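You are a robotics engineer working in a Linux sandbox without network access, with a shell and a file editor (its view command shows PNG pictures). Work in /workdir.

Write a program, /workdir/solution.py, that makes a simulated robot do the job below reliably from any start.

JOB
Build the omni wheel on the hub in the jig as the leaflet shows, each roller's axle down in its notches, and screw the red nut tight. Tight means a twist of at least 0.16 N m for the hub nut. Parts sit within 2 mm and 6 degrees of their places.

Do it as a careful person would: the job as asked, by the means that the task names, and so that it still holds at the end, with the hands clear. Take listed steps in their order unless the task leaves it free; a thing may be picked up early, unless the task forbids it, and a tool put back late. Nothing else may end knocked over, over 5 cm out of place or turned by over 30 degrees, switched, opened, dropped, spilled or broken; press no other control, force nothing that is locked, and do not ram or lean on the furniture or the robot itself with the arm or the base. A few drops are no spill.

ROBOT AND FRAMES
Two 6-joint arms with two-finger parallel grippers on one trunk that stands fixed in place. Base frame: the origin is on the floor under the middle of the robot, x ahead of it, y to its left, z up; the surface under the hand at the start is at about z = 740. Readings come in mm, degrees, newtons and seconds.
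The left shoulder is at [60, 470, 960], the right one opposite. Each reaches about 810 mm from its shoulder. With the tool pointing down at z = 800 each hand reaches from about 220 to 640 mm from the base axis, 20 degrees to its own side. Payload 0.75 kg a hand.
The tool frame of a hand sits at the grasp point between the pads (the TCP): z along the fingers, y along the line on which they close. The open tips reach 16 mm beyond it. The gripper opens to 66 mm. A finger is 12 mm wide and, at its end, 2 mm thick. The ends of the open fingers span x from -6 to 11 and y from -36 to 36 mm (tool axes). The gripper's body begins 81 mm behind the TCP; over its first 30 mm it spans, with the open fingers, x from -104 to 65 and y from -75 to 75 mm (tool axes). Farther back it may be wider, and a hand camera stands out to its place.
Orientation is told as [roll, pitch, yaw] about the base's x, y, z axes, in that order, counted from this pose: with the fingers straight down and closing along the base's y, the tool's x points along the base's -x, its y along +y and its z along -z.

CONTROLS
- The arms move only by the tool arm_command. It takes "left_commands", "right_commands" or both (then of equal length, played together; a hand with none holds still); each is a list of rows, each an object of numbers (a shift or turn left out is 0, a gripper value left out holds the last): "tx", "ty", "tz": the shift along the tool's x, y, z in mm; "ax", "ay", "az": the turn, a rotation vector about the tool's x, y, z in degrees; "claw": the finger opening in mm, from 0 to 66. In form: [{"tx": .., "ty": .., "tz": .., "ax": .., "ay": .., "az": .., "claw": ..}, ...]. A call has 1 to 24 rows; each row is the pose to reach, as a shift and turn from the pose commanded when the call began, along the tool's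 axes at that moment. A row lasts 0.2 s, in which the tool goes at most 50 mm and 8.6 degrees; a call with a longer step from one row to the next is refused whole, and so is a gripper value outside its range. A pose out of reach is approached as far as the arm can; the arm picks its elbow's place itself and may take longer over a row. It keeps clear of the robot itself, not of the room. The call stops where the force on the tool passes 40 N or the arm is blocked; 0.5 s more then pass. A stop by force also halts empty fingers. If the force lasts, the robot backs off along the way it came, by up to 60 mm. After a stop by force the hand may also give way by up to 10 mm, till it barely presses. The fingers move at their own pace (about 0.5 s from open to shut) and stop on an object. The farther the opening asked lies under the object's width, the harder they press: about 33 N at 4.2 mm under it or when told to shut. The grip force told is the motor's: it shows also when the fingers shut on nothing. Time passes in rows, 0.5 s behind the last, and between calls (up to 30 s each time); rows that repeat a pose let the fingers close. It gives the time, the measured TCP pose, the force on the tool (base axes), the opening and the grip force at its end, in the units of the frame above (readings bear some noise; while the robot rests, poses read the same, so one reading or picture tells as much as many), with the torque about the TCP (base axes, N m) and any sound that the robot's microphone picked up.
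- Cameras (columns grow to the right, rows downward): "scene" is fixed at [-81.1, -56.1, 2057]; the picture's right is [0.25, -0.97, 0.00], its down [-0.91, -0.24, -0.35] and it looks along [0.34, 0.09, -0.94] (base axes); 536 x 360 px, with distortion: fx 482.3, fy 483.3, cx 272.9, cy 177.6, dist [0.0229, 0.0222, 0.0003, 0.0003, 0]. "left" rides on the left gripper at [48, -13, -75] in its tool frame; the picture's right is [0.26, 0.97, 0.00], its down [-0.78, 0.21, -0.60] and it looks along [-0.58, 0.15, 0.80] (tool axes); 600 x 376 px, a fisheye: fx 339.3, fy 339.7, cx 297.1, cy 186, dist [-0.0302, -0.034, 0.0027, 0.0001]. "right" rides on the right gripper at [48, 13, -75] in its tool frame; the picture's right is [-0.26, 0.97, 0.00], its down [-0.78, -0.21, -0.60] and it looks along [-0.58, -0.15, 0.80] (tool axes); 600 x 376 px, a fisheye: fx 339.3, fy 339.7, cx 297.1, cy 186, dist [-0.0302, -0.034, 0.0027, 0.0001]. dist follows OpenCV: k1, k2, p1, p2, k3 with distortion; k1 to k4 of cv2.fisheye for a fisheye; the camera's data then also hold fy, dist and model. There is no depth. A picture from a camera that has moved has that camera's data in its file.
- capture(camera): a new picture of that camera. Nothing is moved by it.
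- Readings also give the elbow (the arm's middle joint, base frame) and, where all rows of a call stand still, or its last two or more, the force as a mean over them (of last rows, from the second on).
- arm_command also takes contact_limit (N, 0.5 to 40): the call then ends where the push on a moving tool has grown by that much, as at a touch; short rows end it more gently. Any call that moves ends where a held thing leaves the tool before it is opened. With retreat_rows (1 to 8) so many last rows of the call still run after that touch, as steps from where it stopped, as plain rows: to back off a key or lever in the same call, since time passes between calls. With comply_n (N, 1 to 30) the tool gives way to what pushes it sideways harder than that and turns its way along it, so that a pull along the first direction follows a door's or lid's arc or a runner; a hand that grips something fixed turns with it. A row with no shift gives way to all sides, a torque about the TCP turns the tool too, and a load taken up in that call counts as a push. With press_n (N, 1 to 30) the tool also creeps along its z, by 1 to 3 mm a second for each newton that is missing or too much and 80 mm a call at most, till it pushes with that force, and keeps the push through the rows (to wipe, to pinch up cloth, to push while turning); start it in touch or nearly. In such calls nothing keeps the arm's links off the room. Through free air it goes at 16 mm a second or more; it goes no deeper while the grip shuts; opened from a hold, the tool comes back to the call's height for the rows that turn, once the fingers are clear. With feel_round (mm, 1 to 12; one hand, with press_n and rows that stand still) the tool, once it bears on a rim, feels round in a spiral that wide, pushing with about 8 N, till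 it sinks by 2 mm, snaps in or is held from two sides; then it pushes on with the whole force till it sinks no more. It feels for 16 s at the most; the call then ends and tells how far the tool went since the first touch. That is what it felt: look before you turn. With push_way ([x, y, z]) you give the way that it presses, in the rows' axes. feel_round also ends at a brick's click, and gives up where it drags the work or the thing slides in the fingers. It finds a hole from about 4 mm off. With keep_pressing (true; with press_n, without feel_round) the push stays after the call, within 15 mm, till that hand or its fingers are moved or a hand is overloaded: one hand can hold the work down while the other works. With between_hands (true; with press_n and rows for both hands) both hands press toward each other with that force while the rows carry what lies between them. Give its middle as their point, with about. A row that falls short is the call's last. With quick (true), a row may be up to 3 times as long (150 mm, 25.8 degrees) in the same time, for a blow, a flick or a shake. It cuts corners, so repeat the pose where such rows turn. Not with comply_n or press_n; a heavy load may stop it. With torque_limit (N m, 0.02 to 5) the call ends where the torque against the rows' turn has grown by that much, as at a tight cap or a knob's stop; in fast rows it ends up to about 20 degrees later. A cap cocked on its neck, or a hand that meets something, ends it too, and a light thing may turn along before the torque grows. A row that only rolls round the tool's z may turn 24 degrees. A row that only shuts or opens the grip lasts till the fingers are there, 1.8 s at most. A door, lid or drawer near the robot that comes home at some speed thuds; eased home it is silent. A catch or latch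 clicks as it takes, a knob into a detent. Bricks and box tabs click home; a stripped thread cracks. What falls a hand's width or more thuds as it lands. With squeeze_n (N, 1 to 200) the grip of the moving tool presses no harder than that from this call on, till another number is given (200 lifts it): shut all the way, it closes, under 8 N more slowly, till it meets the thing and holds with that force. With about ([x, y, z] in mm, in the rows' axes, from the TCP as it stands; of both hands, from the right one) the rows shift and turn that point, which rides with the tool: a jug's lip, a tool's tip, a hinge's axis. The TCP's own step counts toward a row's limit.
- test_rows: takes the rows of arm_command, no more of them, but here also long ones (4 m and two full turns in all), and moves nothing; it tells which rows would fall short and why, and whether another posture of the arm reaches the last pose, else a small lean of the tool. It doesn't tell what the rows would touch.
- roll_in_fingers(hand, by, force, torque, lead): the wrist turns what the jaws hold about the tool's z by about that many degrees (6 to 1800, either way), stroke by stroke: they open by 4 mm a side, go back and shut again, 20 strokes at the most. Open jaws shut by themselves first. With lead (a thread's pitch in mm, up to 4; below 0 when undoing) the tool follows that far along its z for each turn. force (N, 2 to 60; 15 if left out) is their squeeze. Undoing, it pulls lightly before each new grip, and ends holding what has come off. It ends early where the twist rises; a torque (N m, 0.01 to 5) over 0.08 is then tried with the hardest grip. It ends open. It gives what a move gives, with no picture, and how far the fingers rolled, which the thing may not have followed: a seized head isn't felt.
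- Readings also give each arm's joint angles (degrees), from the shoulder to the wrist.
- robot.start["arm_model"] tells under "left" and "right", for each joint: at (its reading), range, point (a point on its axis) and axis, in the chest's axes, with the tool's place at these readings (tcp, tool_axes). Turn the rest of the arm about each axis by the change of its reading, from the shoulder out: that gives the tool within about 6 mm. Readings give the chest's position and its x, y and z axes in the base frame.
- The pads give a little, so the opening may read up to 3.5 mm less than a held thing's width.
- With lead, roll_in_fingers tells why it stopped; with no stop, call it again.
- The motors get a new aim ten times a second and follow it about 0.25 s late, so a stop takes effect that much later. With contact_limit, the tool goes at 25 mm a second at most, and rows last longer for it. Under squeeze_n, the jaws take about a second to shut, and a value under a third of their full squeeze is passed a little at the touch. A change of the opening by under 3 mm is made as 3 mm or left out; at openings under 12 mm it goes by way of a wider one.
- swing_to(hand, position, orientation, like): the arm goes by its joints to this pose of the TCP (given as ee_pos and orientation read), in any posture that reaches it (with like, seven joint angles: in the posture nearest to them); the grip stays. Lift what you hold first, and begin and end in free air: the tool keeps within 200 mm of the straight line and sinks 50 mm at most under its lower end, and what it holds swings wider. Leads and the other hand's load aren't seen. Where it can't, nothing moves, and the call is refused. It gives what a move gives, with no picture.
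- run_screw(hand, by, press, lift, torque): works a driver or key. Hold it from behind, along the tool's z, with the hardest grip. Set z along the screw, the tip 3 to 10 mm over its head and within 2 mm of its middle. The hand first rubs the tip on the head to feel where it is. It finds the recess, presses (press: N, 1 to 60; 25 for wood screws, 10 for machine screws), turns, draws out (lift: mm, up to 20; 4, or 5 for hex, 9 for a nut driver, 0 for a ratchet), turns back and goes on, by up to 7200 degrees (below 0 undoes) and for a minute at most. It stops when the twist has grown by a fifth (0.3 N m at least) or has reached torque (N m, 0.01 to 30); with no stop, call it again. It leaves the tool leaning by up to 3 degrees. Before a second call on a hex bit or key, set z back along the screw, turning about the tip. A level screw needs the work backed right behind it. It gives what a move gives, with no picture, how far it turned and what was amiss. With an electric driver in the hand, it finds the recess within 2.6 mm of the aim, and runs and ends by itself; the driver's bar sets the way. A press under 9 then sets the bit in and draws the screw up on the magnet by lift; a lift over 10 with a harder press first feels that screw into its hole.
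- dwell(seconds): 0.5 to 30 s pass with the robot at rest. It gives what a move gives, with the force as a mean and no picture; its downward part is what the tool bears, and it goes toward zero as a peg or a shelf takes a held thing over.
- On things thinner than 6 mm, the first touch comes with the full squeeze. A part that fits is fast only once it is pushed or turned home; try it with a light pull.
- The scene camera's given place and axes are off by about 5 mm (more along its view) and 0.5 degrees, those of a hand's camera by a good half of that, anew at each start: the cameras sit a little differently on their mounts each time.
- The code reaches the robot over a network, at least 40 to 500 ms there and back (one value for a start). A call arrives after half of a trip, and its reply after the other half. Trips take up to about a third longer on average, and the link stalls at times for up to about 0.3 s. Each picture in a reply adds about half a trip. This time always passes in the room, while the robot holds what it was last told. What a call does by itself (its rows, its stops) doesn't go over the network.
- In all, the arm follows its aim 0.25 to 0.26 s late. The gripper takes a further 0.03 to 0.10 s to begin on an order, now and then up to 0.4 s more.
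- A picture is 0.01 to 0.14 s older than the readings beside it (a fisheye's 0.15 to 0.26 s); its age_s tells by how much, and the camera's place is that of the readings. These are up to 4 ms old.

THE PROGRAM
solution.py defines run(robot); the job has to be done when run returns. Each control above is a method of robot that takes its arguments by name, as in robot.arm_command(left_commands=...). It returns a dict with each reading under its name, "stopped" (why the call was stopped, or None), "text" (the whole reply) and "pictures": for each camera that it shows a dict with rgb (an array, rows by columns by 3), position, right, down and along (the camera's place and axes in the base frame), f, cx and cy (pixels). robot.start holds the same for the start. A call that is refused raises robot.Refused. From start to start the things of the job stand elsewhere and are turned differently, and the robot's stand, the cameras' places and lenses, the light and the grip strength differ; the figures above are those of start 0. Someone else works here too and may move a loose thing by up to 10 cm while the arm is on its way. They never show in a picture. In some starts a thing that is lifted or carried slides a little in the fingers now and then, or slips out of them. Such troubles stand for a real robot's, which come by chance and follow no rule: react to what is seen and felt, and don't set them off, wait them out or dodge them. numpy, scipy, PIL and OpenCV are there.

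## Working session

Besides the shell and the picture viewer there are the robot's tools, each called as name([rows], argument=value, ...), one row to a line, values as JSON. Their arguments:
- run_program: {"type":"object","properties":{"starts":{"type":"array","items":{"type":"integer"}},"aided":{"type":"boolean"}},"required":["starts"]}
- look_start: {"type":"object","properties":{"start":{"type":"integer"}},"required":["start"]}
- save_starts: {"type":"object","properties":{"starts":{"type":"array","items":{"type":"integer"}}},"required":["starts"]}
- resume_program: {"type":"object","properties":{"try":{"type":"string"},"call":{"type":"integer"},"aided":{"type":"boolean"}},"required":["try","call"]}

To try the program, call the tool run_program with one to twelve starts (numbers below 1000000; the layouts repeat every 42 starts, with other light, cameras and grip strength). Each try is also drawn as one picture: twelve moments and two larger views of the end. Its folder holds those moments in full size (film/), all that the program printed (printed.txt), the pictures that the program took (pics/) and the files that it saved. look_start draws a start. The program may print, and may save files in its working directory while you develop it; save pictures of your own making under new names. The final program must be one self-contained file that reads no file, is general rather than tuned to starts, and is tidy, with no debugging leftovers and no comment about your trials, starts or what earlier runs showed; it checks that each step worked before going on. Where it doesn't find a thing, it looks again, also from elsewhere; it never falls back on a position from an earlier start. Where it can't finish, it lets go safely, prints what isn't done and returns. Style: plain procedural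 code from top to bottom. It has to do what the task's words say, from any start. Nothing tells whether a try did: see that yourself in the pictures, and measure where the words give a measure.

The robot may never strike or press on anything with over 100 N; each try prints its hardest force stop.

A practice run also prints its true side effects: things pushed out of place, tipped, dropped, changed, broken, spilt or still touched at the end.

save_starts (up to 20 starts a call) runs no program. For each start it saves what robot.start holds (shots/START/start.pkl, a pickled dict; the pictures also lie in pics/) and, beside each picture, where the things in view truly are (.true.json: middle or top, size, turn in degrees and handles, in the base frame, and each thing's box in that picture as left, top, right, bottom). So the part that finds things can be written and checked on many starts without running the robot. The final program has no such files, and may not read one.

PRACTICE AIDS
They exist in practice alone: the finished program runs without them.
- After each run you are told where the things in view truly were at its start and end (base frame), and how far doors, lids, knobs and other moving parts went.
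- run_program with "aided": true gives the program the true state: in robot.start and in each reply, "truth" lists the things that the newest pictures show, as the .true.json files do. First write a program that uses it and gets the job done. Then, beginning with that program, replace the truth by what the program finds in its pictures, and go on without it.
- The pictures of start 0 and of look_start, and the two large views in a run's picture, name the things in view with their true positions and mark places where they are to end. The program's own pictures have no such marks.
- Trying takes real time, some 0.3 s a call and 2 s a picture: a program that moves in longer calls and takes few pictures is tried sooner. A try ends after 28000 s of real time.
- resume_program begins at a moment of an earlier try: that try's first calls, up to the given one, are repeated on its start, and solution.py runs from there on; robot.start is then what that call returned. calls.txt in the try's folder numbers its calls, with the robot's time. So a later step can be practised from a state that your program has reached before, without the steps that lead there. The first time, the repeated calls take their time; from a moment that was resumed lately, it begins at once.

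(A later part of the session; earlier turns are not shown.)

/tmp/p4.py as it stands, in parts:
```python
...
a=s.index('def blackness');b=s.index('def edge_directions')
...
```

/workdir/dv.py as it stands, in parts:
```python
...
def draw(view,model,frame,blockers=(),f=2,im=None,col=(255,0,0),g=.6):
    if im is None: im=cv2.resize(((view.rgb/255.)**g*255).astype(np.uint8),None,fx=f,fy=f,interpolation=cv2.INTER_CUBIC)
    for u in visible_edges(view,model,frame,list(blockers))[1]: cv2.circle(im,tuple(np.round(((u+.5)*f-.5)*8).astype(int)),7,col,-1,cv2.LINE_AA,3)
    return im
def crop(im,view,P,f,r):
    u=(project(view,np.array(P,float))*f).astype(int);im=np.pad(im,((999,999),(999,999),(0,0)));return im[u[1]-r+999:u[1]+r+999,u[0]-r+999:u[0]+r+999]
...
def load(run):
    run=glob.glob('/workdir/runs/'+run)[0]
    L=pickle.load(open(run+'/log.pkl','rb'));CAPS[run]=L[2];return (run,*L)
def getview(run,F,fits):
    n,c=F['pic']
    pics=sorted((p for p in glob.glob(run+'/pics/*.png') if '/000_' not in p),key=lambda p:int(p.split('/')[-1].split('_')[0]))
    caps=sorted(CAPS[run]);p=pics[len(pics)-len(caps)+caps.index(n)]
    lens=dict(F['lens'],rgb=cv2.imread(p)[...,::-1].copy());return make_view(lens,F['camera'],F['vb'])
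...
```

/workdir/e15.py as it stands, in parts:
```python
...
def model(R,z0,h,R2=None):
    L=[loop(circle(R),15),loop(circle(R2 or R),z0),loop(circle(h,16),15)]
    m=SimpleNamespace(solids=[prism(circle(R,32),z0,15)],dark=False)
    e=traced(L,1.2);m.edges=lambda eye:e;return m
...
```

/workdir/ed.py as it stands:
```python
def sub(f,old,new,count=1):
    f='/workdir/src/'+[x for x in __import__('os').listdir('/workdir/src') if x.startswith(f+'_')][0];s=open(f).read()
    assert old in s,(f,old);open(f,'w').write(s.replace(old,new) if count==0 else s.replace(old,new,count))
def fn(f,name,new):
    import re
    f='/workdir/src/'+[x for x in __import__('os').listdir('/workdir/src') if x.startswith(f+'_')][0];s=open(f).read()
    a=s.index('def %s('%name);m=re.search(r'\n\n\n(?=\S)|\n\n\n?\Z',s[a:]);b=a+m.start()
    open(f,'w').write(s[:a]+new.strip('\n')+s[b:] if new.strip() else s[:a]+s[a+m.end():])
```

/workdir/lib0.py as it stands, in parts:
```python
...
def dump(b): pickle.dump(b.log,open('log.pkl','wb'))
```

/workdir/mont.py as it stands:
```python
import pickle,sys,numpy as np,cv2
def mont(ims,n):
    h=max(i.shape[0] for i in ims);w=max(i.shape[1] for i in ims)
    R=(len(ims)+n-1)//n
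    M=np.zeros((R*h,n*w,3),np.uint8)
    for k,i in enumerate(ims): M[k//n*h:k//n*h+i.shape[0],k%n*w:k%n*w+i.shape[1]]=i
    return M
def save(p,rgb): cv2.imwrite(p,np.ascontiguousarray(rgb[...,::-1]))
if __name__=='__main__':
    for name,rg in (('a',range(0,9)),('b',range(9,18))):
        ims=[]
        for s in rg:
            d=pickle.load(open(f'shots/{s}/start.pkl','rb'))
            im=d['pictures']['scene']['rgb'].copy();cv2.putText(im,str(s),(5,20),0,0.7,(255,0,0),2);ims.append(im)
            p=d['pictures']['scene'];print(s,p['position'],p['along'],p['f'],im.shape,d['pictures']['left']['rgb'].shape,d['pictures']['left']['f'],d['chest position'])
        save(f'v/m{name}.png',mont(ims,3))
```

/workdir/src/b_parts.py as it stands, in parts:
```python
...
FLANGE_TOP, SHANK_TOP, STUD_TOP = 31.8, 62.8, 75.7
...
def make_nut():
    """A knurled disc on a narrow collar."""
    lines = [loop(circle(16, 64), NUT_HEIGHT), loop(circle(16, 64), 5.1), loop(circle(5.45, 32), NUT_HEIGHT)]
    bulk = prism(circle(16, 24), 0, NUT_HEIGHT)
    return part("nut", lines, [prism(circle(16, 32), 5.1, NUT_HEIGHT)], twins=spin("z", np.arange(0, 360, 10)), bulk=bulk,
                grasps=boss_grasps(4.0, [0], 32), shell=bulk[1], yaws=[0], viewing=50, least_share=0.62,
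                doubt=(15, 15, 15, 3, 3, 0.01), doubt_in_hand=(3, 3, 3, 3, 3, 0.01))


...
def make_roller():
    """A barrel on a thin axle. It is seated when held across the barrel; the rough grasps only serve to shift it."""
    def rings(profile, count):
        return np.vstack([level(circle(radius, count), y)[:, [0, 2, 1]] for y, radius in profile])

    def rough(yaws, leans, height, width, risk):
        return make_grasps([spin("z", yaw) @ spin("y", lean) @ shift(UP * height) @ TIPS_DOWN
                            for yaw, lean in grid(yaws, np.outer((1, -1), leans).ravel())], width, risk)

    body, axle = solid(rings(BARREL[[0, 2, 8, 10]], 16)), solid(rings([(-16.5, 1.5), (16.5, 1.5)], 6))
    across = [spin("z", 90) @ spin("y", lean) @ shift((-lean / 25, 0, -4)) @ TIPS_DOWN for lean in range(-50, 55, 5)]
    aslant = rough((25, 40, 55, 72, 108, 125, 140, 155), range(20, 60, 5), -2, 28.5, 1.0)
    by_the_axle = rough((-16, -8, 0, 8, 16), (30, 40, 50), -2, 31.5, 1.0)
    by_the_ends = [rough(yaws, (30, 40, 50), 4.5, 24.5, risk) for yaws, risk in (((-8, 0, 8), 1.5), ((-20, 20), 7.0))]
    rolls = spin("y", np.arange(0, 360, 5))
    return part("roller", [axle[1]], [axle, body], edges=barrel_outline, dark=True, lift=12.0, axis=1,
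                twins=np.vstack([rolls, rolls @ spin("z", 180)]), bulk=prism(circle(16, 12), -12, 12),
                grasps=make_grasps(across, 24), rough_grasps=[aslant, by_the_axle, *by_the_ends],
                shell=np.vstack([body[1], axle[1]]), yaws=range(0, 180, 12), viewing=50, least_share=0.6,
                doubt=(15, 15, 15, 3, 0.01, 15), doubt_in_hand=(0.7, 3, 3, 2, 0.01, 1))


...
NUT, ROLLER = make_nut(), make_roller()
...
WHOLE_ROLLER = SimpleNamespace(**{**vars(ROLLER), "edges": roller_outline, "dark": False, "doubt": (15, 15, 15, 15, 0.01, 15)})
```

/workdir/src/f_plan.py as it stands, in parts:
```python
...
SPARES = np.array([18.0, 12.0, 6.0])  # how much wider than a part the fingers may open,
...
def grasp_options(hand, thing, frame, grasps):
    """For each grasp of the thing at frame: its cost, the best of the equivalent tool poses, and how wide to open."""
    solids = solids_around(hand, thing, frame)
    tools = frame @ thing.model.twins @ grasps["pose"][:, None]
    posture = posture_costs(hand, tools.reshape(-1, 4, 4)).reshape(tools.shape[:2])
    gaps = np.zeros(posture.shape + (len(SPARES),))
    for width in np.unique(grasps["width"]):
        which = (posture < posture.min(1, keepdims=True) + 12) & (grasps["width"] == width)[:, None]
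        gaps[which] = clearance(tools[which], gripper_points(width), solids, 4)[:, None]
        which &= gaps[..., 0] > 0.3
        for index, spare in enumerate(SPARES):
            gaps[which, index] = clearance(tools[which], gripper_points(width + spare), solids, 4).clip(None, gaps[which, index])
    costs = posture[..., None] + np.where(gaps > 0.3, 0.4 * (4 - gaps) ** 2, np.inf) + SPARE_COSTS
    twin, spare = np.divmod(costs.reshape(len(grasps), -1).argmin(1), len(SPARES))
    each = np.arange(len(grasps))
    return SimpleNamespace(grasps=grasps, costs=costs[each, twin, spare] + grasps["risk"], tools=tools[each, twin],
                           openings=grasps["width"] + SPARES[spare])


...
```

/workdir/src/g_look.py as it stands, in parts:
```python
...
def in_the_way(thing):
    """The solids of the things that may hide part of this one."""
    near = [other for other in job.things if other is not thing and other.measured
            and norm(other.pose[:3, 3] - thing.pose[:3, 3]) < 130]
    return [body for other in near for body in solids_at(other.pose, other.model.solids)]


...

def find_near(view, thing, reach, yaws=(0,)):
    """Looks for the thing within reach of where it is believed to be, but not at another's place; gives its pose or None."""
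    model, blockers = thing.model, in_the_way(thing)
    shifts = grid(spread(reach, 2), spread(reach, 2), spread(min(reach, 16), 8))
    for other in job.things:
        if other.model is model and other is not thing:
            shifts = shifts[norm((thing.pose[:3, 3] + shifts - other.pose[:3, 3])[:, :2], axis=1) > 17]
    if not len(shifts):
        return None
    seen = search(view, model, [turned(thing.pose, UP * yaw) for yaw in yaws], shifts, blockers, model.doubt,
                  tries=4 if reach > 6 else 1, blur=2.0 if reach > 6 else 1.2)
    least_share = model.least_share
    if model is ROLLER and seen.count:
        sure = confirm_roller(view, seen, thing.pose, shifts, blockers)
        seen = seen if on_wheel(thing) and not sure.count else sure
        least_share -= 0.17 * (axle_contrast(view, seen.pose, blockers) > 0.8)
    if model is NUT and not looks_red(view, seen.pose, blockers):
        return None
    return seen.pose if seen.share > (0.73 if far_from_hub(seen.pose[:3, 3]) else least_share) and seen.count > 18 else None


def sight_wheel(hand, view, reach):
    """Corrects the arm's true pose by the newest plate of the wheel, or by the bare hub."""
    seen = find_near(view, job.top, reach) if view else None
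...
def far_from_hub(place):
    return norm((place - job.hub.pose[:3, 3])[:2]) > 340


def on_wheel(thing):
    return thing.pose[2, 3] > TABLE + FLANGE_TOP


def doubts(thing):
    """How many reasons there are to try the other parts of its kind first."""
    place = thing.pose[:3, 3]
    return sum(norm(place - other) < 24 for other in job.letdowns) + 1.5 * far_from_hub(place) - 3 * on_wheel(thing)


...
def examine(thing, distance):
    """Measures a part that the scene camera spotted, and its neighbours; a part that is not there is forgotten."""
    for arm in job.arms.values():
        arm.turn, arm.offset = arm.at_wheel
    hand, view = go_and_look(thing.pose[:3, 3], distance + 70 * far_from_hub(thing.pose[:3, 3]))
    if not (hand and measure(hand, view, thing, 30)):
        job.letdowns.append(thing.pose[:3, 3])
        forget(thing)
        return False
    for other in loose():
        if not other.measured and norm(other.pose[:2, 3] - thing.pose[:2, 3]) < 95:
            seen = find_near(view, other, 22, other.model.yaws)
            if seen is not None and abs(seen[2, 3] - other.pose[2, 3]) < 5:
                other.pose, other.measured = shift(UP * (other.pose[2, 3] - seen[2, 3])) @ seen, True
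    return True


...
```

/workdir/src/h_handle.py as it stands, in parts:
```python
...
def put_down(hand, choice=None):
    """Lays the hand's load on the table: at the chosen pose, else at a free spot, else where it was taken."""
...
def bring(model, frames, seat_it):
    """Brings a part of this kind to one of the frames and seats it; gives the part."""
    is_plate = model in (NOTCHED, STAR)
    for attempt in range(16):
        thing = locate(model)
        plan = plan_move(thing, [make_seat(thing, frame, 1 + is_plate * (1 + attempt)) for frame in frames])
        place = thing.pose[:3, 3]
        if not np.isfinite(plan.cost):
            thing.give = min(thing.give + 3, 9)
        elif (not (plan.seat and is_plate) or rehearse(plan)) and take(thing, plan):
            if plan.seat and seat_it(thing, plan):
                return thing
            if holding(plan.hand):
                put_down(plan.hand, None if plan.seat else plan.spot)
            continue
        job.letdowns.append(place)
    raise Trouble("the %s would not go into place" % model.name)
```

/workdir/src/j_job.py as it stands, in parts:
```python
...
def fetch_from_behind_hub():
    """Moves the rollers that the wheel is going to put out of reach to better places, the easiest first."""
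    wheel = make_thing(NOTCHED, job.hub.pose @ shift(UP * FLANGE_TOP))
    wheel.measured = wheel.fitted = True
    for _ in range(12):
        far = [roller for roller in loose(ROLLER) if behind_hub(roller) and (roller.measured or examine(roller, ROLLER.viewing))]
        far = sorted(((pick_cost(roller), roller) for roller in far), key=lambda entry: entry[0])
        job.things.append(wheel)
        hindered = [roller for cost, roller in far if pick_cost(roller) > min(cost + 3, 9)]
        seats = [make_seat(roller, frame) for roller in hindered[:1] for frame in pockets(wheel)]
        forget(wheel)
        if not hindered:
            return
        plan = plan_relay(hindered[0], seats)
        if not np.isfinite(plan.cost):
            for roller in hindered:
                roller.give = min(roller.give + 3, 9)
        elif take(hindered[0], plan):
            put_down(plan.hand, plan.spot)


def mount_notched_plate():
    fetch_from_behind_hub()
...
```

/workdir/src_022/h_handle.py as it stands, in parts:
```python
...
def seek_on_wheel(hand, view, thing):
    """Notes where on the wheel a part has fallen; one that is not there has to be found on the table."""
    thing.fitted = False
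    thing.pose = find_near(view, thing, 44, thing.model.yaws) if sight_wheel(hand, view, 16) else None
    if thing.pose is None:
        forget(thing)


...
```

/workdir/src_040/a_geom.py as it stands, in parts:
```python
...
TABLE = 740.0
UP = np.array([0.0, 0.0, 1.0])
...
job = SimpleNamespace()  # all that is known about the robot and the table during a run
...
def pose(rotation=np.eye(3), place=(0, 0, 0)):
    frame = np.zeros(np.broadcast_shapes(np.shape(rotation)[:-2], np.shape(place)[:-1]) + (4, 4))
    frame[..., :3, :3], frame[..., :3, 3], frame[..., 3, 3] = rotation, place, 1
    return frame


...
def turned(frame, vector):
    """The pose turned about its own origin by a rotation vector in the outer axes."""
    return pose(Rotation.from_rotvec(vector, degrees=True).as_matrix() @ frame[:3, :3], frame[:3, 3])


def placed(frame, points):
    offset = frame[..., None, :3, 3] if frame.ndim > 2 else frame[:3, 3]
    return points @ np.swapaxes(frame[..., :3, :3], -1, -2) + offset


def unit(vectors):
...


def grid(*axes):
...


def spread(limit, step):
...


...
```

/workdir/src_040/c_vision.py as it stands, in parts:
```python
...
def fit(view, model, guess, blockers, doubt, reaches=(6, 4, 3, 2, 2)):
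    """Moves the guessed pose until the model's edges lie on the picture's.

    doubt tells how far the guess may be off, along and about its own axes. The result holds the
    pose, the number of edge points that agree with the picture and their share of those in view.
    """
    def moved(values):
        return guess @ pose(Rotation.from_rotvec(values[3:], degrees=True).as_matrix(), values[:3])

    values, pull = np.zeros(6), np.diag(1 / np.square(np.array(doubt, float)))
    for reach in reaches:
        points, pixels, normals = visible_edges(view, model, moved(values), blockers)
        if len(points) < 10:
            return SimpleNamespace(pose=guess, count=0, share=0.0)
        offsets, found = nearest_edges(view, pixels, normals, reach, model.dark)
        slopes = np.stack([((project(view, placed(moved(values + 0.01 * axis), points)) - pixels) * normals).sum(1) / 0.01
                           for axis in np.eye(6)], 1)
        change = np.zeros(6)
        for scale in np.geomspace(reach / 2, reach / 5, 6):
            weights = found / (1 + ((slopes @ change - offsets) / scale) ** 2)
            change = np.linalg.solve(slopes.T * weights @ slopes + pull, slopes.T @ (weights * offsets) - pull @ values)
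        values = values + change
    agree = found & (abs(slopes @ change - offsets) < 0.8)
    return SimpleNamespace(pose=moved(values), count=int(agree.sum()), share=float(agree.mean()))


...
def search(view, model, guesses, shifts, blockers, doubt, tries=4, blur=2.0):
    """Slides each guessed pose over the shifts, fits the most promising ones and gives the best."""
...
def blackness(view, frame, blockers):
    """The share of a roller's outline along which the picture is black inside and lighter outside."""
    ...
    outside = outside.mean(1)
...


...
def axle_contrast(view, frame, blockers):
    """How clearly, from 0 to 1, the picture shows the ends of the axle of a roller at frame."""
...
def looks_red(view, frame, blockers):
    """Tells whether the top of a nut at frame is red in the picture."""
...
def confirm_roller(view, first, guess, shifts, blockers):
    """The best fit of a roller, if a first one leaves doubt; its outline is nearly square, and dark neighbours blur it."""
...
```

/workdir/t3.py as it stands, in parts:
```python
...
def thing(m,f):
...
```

View /workdir/v/a.png

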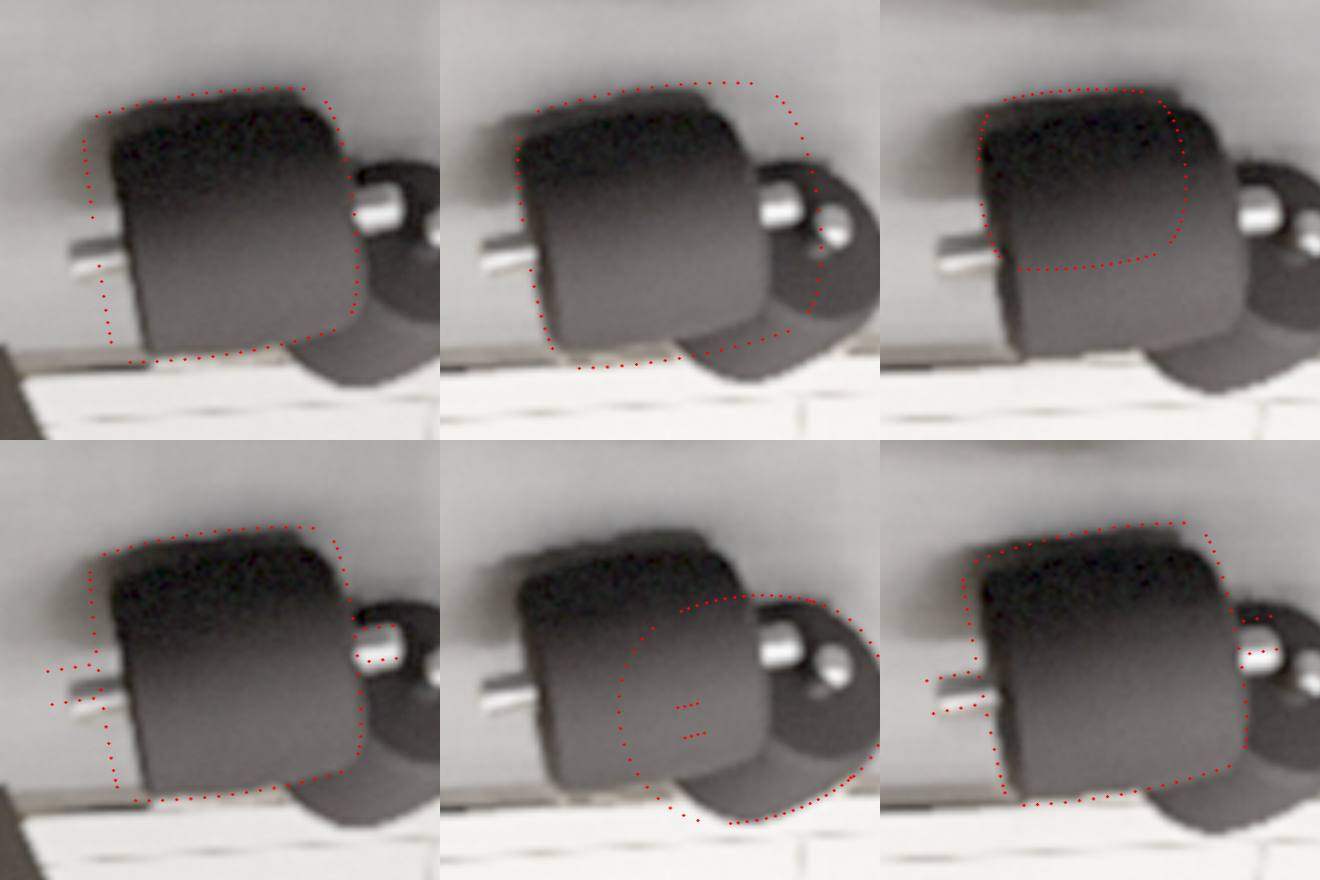

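```bash
cd /workdir && cat > e63.py <<'EOF'
from dv import *
import dv
SH=[0]
_ve=dv.visible_edges
def ve(view,model,frame,blockers):
    p,u,n=_ve(view,model,frame,blockers)
    if SH[0] and model.lift:
        k=placed(frame,p)[:,2]>frame[2,3]-SH[0];return p[k],u[k],n[k]
    return p,u,n
dv.visible_edges=ve
def near(v,F):
    shifts=grid(spread(20,2),spread(20,2),spread(16,8));B=[(p,c) for p,c in F['blockers']]
    s=search(v,ROLLER,[F['guess']],shifts,B,ROLLER.doubt)
    if s.count: s=confirm_roller(v,s,F['guess'],shifts,B)
    return s
out=[]
for r in sorted(glob.glob('runs/0[2-4]*/log.pkl')):
    if int(r[5:8])<27: continue
    run,f,m,t=load(r[5:-8]);done=set()
    for F in f:
        k=F['pic'][0]
        if F['model']!='roller' or k in done: continue
        done.add(k)
        if F['doubt'][0]!=15 or F['guess'][2,3]>765: continue
        d=F['camera'][:3,3]-F['guess'][:3,3];el=np.degrees(np.arcsin(d[2]/norm(d)))
        if el>38: continue
        try: v=getview(run,F,f)
        except Exception: continue
        R=[]
        for SH[0] in (0,8.5): R.append(near(v,F))
        e=(R[1].pose-R[0].pose)[:3,3]@unit(d)
        out.append((r[5:-8],k,el,e,R[0].share,R[1].share,R[0].pose,R[1].pose))
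pickle.dump(out,open('e63.pkl','wb'))
E=np.array([o[2:6] for o in out]);print(len(E))
for lo,hi in((0,20),(20,28),(28,38)):
    s=E[(E[:,0]>=lo)&(E[:,0]<hi)];print(lo,hi,len(s),np.percentile(s[:,1],(2,10,50,90,98)),np.percentile(s[:,2],(10,50)),np.percentile(s[:,3],(10,50)))
for o in out:
    if abs(o[3])>3 or abs(o[4]-o[5])>.25: print(o[0],o[1],np.array(o[2:6]))
EOF
time python3 e63.py
```

```text
91
0 20 4 [-8.11 -8.03 -3.96 24.3  32.67] [0.15 0.52] [0.56 0.81]
20 28 34 [-28.09 -10.66  -0.07   0.63   5.3 ] [0.43 0.93] [0.21 0.95]
28 38 53 [-2.93 -1.14 -0.05  5.74 22.78] [0.61 0.89] [0.   0.96]
028_start9 23 [23.98 -6.    0.39  0.87]
029_start13 143 [32.5  19.84  0.    0.  ]
029_start5 331 [35.19 22.9   0.    0.  ]
029_start5 335 [36.41 30.78  0.89  0.48]
029_start5 383 [34.54  7.51  0.    0.  ]
037_start93 26 [ 24.56 -15.13   0.41   0.93]
037_start93 28 [ 29.93 -17.16   0.76   0.  ]
037_start93 30 [ 27.68 -11.36   0.6    0.  ]
037_start93 32 [25.8  -1.49  0.61  0.89]
037_start93 34 [23.98 11.69  0.58  0.69]
037_start93 55 [36.49  5.75  0.85  0.84]
037_start93 85 [ 24.2  -19.19   0.     0.  ]
037_start93 87 [30.39 18.58  0.58  0.  ]
041_start1017 30 [25.49 -9.02  0.56  0.89]
041_start1017 32 [24.51 -1.99  0.5   0.  ]
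041_start1017 259 [34.89  5.71  0.    0.  ]
045_start1017 30 [19.6  -7.82  0.55  0.82]
045_start1017 34 [18.6  -8.13  0.5   0.8 ]
045_start1017 50 [ 24.63 -45.37   0.4    0.9 ]
045_start1017 702 [14.56 34.76  0.    0.45]
045_start1017 741 [26.23  1.48  0.94  0.  ]
real	2m39.043s
user	2m24.257s
sys	0m18.407s
```

```bash
cd /workdir && awk '$1>=429 && $1<=436 || $1>=540 && $1<=545 || $1>=571 && $1<=576' runs/045_start1017/log.txt | grep -v "nudge\|fit roller\|travel" | cut -c1-200; python3 - <<'EOF'
from dv import *
run,f,m,t=load('045_start1017')
ims=[]
for k,P in ((435,(527,10,783)),(544,(478,12,805)),(575,(506,-44,806)),(584,(520,-37,806)),(631,(541,-26,784)),(696,(447,-44,752))):
    Fs=[F for F in f if F['pic'][0]==k and F['model']=='roller'];F=min(Fs,key=lambda F:norm(F['pose'][:3,3]-P))
    v=getview(run,F,f);B=F['blockers']
    print(k,F['pose'][:3,3],F['pose'][:3,1],F['share'],F['count'],F['doubt'],axle_contrast(v,F['pose'],B),blackness(v,F['pose'],B))
    ims.append(crop(draw(v,WHOLE_ROLLER,F['pose'],B,3,g=.6),v,F['pose'][:3,3],3,220).copy())
save('v/a.png',mont(ims,3))
EOF
```

```text
 430   949  search_wheel roller
 433   960   seek_on_wheel right . roller[526. -27. 794.]
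 433   960    fit notched plate #433 375 0.86 d [1.  0.6 0.7] own [1.  0.5 0.7] rot [-0.  -0.1 -0.1]
 433   960   -> False
 435   968   seek_on_wheel right . roller[473.   3. 794.]
 435   968    fit notched plate #435 427 0.85 d [-0.2  2.  -0.7] own [-0.2  2.  -0.7] rot [-0.2  0.2  0.1]
 435   968   -> True
 435   968  -> roller[527.  10. 783.]
 435   968  sweep_table roller 40
 542  1239   seek_on_wheel right . roller[526. -27. 794.]
 542  1239    fit notched plate #542 373 0.87 d [-1.8  0.8 -0.6] own [-1.8  0.8 -0.6] rot [-0.1 -0.   0.1]
 542  1239   -> False
 544  1248   seek_on_wheel right . roller[473.   3. 794.]
 544  1248    fit notched plate #544 426 0.84 d [-0.3  2.5 -0.5] own [-0.2  2.5 -0.5] rot [-0.3  0.1  0.1]
 544  1248   -> True
 544  1248  -> roller[478.  12. 805.]
 544  1248  sweep_table roller 40
 571  1338  -> False
 571  1338  search_wheel roller
 573  1344   seek_on_wheel left . roller[526. -27. 794.]
 573  1344    fit notched plate #573 337 0.83 d [0.3 0.7 0.2] own [0.3 0.7 0.2] rot [ 0.  -0.  -0.2]
 573  1344   -> False
 575  1352   seek_on_wheel left . roller[473.   3. 794.]
 575  1352    fit notched plate #575 504 0.86 d [-0.9  1.4 -0.2] own [-0.9  1.4 -0.2] rot [ 0.   0.3 -0.1]
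 575  1352   -> True
 575  1352  -> roller[506. -44. 806.]
 575  1352 -> roller[506. -44. 806.]
 575  1352 plan_move roller[506. -44. 806.] [.] -> plan(right 5.1 w28 None)
 575  1352 take roller[506. -44. 806.] plan(right 5.1 w28 None)
435 [526.51   9.53 782.94] [ 0.72 -0.69  0.01] 0.9714285714285714 34 (15, 15, 15, 3, 0.01, 15) 0.5 1.0
544 [477.69  11.82 804.72] [-1.    0.05 -0.02] 0.5161290322580645 32 (15, 15, 15, 3, 0.01, 15) 1.0 0.5
575 [506.38 -44.41 806.21] [-0.75 -0.66  0.05] 0.5576923076923077 29 (15, 15, 15, 3, 0.01, 15) 0.8521363 0.6415094339622641
584 [519.55 -36.51 805.65] [-0.08  0.99 -0.1 ] 0.5416666666666666 26 (15, 15, 15, 3, 0.01, 15) 1.0 0.7021276595744681
631 [541.04 -26.27 783.98] [ 0.03  1.   -0.03] 0.9032258064516129 28 (15, 15, 15, 3, 0.01, 15) 0.5 1.0
696 [446.94 -44.34 751.99] [0.06 1.   0.  ] 0.525 21 (15, 15, 15, 3, 0.01, 15) 1.0 0.36585365853658536
```

View /workdir/v/a.png

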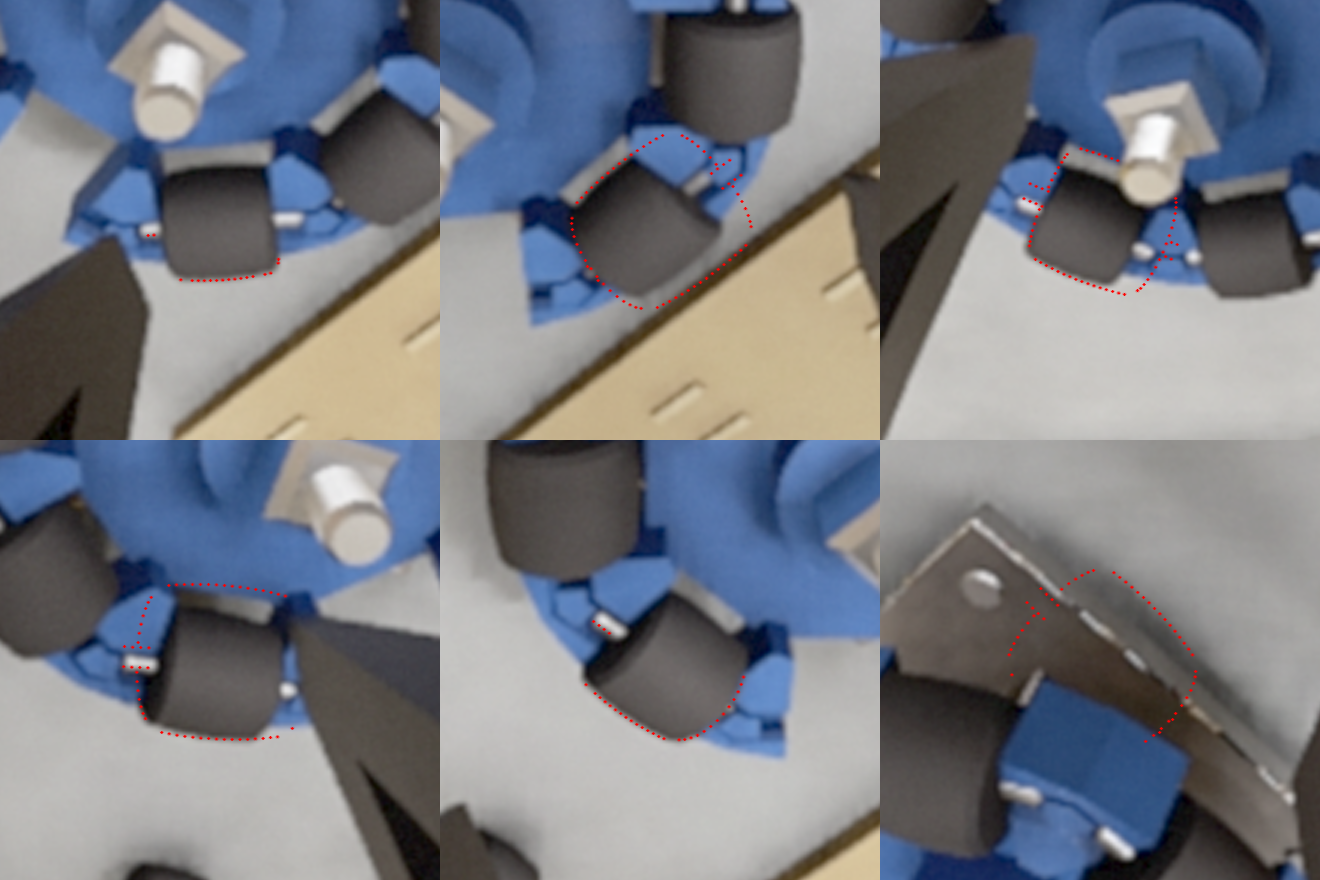

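```bash
cd /workdir && python3 - <<'EOF'
exec(open('ed.py').read())
sub('c','''        if len(points) < 10:
            return SimpleNamespace(pose=guess, count=0, share=0.0)
''','''        if model.lift and guess[2, 3] < TABLE + FLANGE_TOP:  # the underside of a roller merges with its shadow
            lit = points @ moved(values)[2, :3] > -8.5
            points, pixels, normals = points[lit], pixels[lit], normals[lit]
        if len(points) < 10:
            return SimpleNamespace(pose=guess, count=0, share=0.0)
''')
EOF
cat > e64.py <<'EOF'
from dv import *
import json
from multiprocessing import Pool
def near(v,F,yaws):
    shifts=grid(spread(24,2),spread(24,2),spread(16,8));B=[(p,c) for p,c in F['blockers']]
    s=search(v,ROLLER,[turned(F['guess'],UP*y) for y in yaws],shifts,B,ROLLER.doubt)
    if s.count: s=confirm_roller(v,s,F['guess'],shifts,B)
    return s,B
def one(r):
    out=[];run,f,m,t=load(r[5:-8]);done=set()
    for F in f:
        k=F['pic'][0]
        if F['model']!='roller' or k in done: continue
        done.add(k)
        if F['doubt'][0]!=15 or F['guess'][2,3]>765: continue
        d=F['camera'][:3,3]-F['guess'][:3,3];el=np.degrees(np.arcsin(d[2]/norm(d)))
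        if el>45 and F['share']>.8: continue
        try: v=getview(run,F,f)
        except Exception: continue
        s,B=near(v,F,(0,))
        out.append(dict(run=r[5:-8],k=k,el=el,share=s.share,count=s.count,pose=s.pose,first=F['share'],axle=axle_contrast(v,s.pose,B),black=blackness(v,s.pose,B) if s.count else 0))
    return out
if __name__=='__main__':
    cv2.setNumThreads(1)
    R=[r for r in sorted(glob.glob('runs/0[2-4]*/log.pkl')) if int(r[5:8])>=27]
    out=sum(Pool(2).map(one,R,1),[]);pickle.dump(out,open('e64.pkl','wb'));print(len(out),np.histogram([o['share'] for o in out],np.arange(0,1.05,.1))[0])
    for o in out:
        if 0<o['share']<.7: print(o['run'],o['k'],'el %.0f sh %.2f n %d ax %.2f bl %.2f'%(o['el'],o['share'],o['count'],o['axle'],o['black']),o['pose'][:3,3].round())
EOF
export OMP_NUM_THREADS=1 OPENBLAS_NUM_THREADS=1; time python3 e64.py
```

```text
283 [ 89   0   0   0   1   3   4  10  55 121]
029_start8 361 el 62 sh 0.65 n 37 ax 1.00 bl 0.73 [217. 111. 751.]
029_start8 365 el 61 sh 0.61 n 35 ax 1.00 bl 0.74 [217. 111. 749.]
029_start8 389 el 61 sh 0.67 n 39 ax 1.00 bl 0.71 [216. 111. 750.]
037_start93 26 el 25 sh 0.62 n 26 ax 1.00 bl 0.63 [633.  -1. 753.]
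037_start93 87 el 30 sh 0.58 n 22 ax 0.49 bl 0.81 [640.   2. 754.]
041_start1017 30 el 25 sh 0.59 n 24 ax 1.00 bl 0.65 [629. -11. 751.]
041_start1017 32 el 25 sh 0.48 n 22 ax 1.00 bl 0.48 [633.  -7. 750.]
045_start1017 696 el 43 sh 0.54 n 19 ax 1.00 bl 0.45 [445. -44. 754.]
real	3m56.156s
user	6m17.185s
sys	1m6.919s
```

```bash
cd /workdir && cat > e65.py <<'EOF'
from e64 import *
import dv
out=pickle.load(open('e64.pkl','rb'));ims=[]
OLD={};exec(''.join(open(f).read() for f in sorted(glob.glob('src_040/[a-c]_*.py'))),OLD)
for o in out:
    if o['share']>=.72: continue
    run,f,m,t=load(o['run']);F=[F for F in f if F['pic'][0]==o['k'] and F['model']=='roller'][0];v=getview(run,F,f);B=F['blockers']
    P=o['pose']
    if not o['share']:
        shifts=grid(spread(24,2),spread(24,2),spread(16,8))
        s=OLD['search'](v,ROLLER,[F['guess']],shifts,B,ROLLER.doubt)
        if s.count: s=OLD['confirm_roller'](v,s,F['guess'],shifts,B)
        if not s.share: continue
        P=s.pose;print('lost',o['run'],o['k'],o['el'],s.share)
    im=crop(draw(v,WHOLE_ROLLER,P,B,3,g=.55),v,P[:3,3],3,150).copy();cv2.putText(im,'%s %d %.2f'%(o['run'],o['k'],o['share']),(3,14),0,.45,(255,255,0),1);ims.append(im)
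save('v/a.png',mont(ims,5))
EOF
export OMP_NUM_THREADS=1 OPENBLAS_NUM_THREADS=1; time python3 e65.py
```

```text
lost 045_start1017 741 26.228372850289578 0.9375
real	3m29.558s
user	3m3.782s
sys	0m31.826s
```

View /workdir/v/a.png

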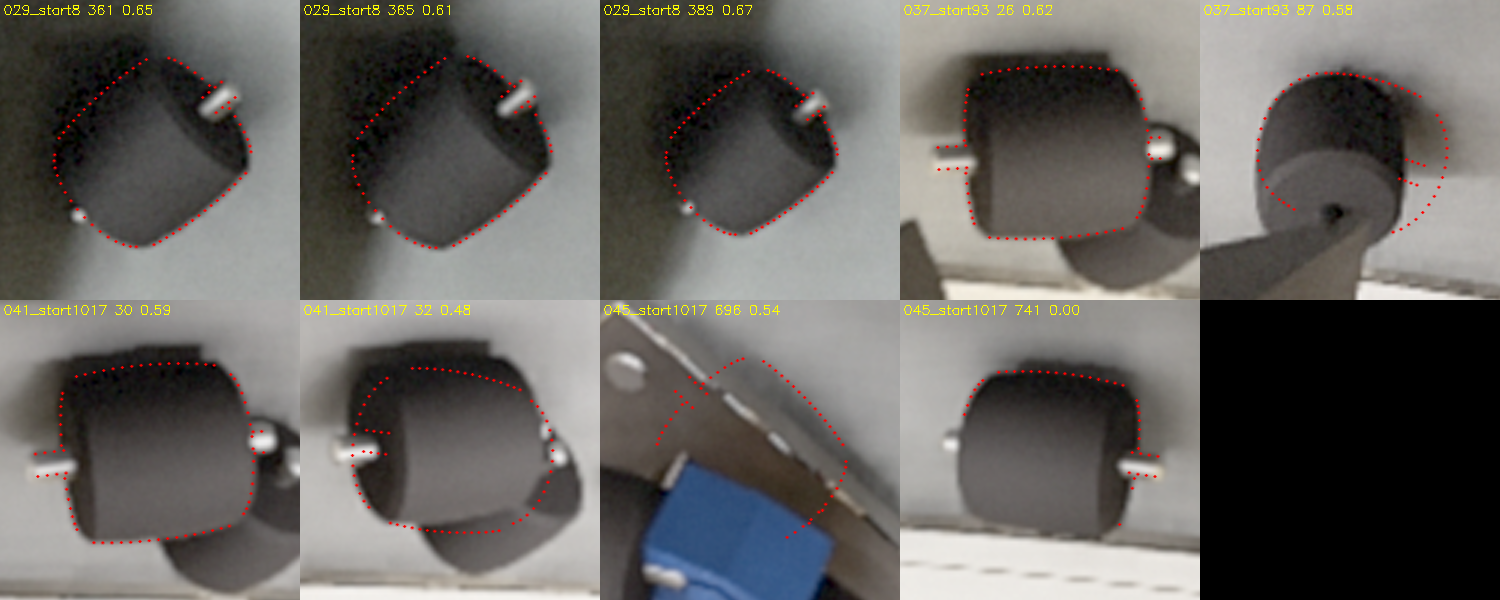

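```bash
cd /workdir && cat > p61.py <<'EOF'
exec(open('ed.py').read())
fn('g','find_near','''
def find_near(view, thing, reach, yaws=(0,)):
    """Looks for the thing within reach of where it is believed to be, but not at another's place; gives its pose or None."""
    model, blockers = thing.model, in_the_way(thing)
    others = [other for other in job.things if other.model is model and other is not thing]
    shifts = grid(spread(reach, 2), spread(reach, 2), spread(min(reach, 16), 8))
    for other in others:
        shifts = shifts[norm((thing.pose[:3, 3] + shifts - other.pose[:3, 3])[:, :2], axis=1) > 17]
    if not len(shifts):
        return None
    seen = search(view, model, [turned(thing.pose, UP * yaw) for yaw in yaws], shifts, blockers, model.doubt,
                  tries=4 if reach > 6 else 1, blur=2.0 if reach > 6 else 1.2)
    least_share = model.least_share
    if model is ROLLER and seen.count:
        sure = confirm_roller(view, seen, thing.pose, shifts, blockers)
        seen = seen if on_wheel(thing) and not sure.count else sure
        least_share += 0.04 if on_wheel(thing) else -0.06 * (axle_contrast(view, seen.pose, blockers) > 0.8)
    if any(other.fitted and norm((other.pose - seen.pose)[:3, 3]) < 15 for other in others):
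        return None
    if model is NUT and not looks_red(view, seen.pose, blockers):
        return None
    return seen.pose if seen.share > (0.73 if far_from_hub(seen.pose[:3, 3]) else least_share) and seen.count > 18 else None
''')
sub('b','viewing=50, least_share=0.6,','viewing=50, least_share=0.62,')
sub('g','''    return sum(norm(place - other) < 24 for other in job.letdowns) +''','''    return sum(norm(place[:2] - other[:2, 3]) < 24 for other in job.letdowns) +''')
sub('g','job.letdowns.append(thing.pose[:3, 3])','job.letdowns.append(thing.pose)')
sub('h','''        place = thing.pose[:3, 3]
        if not np.isfinite(plan.cost):
            thing.give = min(thing.give + 3, 9)
''','''        if not np.isfinite(plan.cost):
            thing.give = min(thing.give + 3, 9)
            job.letdowns.append(thing.pose)
''')
sub('h','''            continue
        job.letdowns.append(place)
''','''        else:
            job.letdowns.append(plan.pick)
''')
sub('j','''            put_down(plan.hand, plan.spot)
''','''            put_down(plan.hand, plan.spot)
        else:
            job.letdowns.append(plan.pick)
''')
sub('f','''    gaps = np.zeros(posture.shape + (len(SPARES),))
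''','''    for failed in job.letdowns:
        if norm((failed - frame)[:2, 3]) < 24:
            posture += 4 * (norm((tools - failed)[..., :3, :3], axis=(2, 3)) < 0.4)
    gaps = np.zeros(posture.shape + (len(SPARES),))
''')
sub('f','''    """For each grasp of the thing at frame: its cost, the best of the equivalent tool poses, and how wide to open."""''','''    """For each grasp of the thing at frame: its cost, the best of the equivalent tool poses, and how wide to open.

    Tool poses like one that has already failed there cost more.
    """''')
EOF
python3 p61.py; python3 mk.py 0 2; sed -n '/^def bring/,$p' src/h_handle.py
```

```text
def bring(model, frames, seat_it):
    """Brings a part of this kind to one of the frames and seats it; gives the part."""
    is_plate = model in (NOTCHED, STAR)
    for attempt in range(16):
        thing = locate(model)
        plan = plan_move(thing, [make_seat(thing, frame, 1 + is_plate * (1 + attempt)) for frame in frames])
        if not np.isfinite(plan.cost):
            thing.give = min(thing.give + 3, 9)
            job.letdowns.append(thing.pose)
        elif (not (plan.seat and is_plate) or rehearse(plan)) and take(thing, plan):
            if plan.seat and seat_it(thing, plan):
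                return thing
            if holding(plan.hand):
                put_down(plan.hand, None if plan.seat else plan.spot)
        else:
            job.letdowns.append(plan.pick)
    raise Trouble("the %s would not go into place" % model.name)
```

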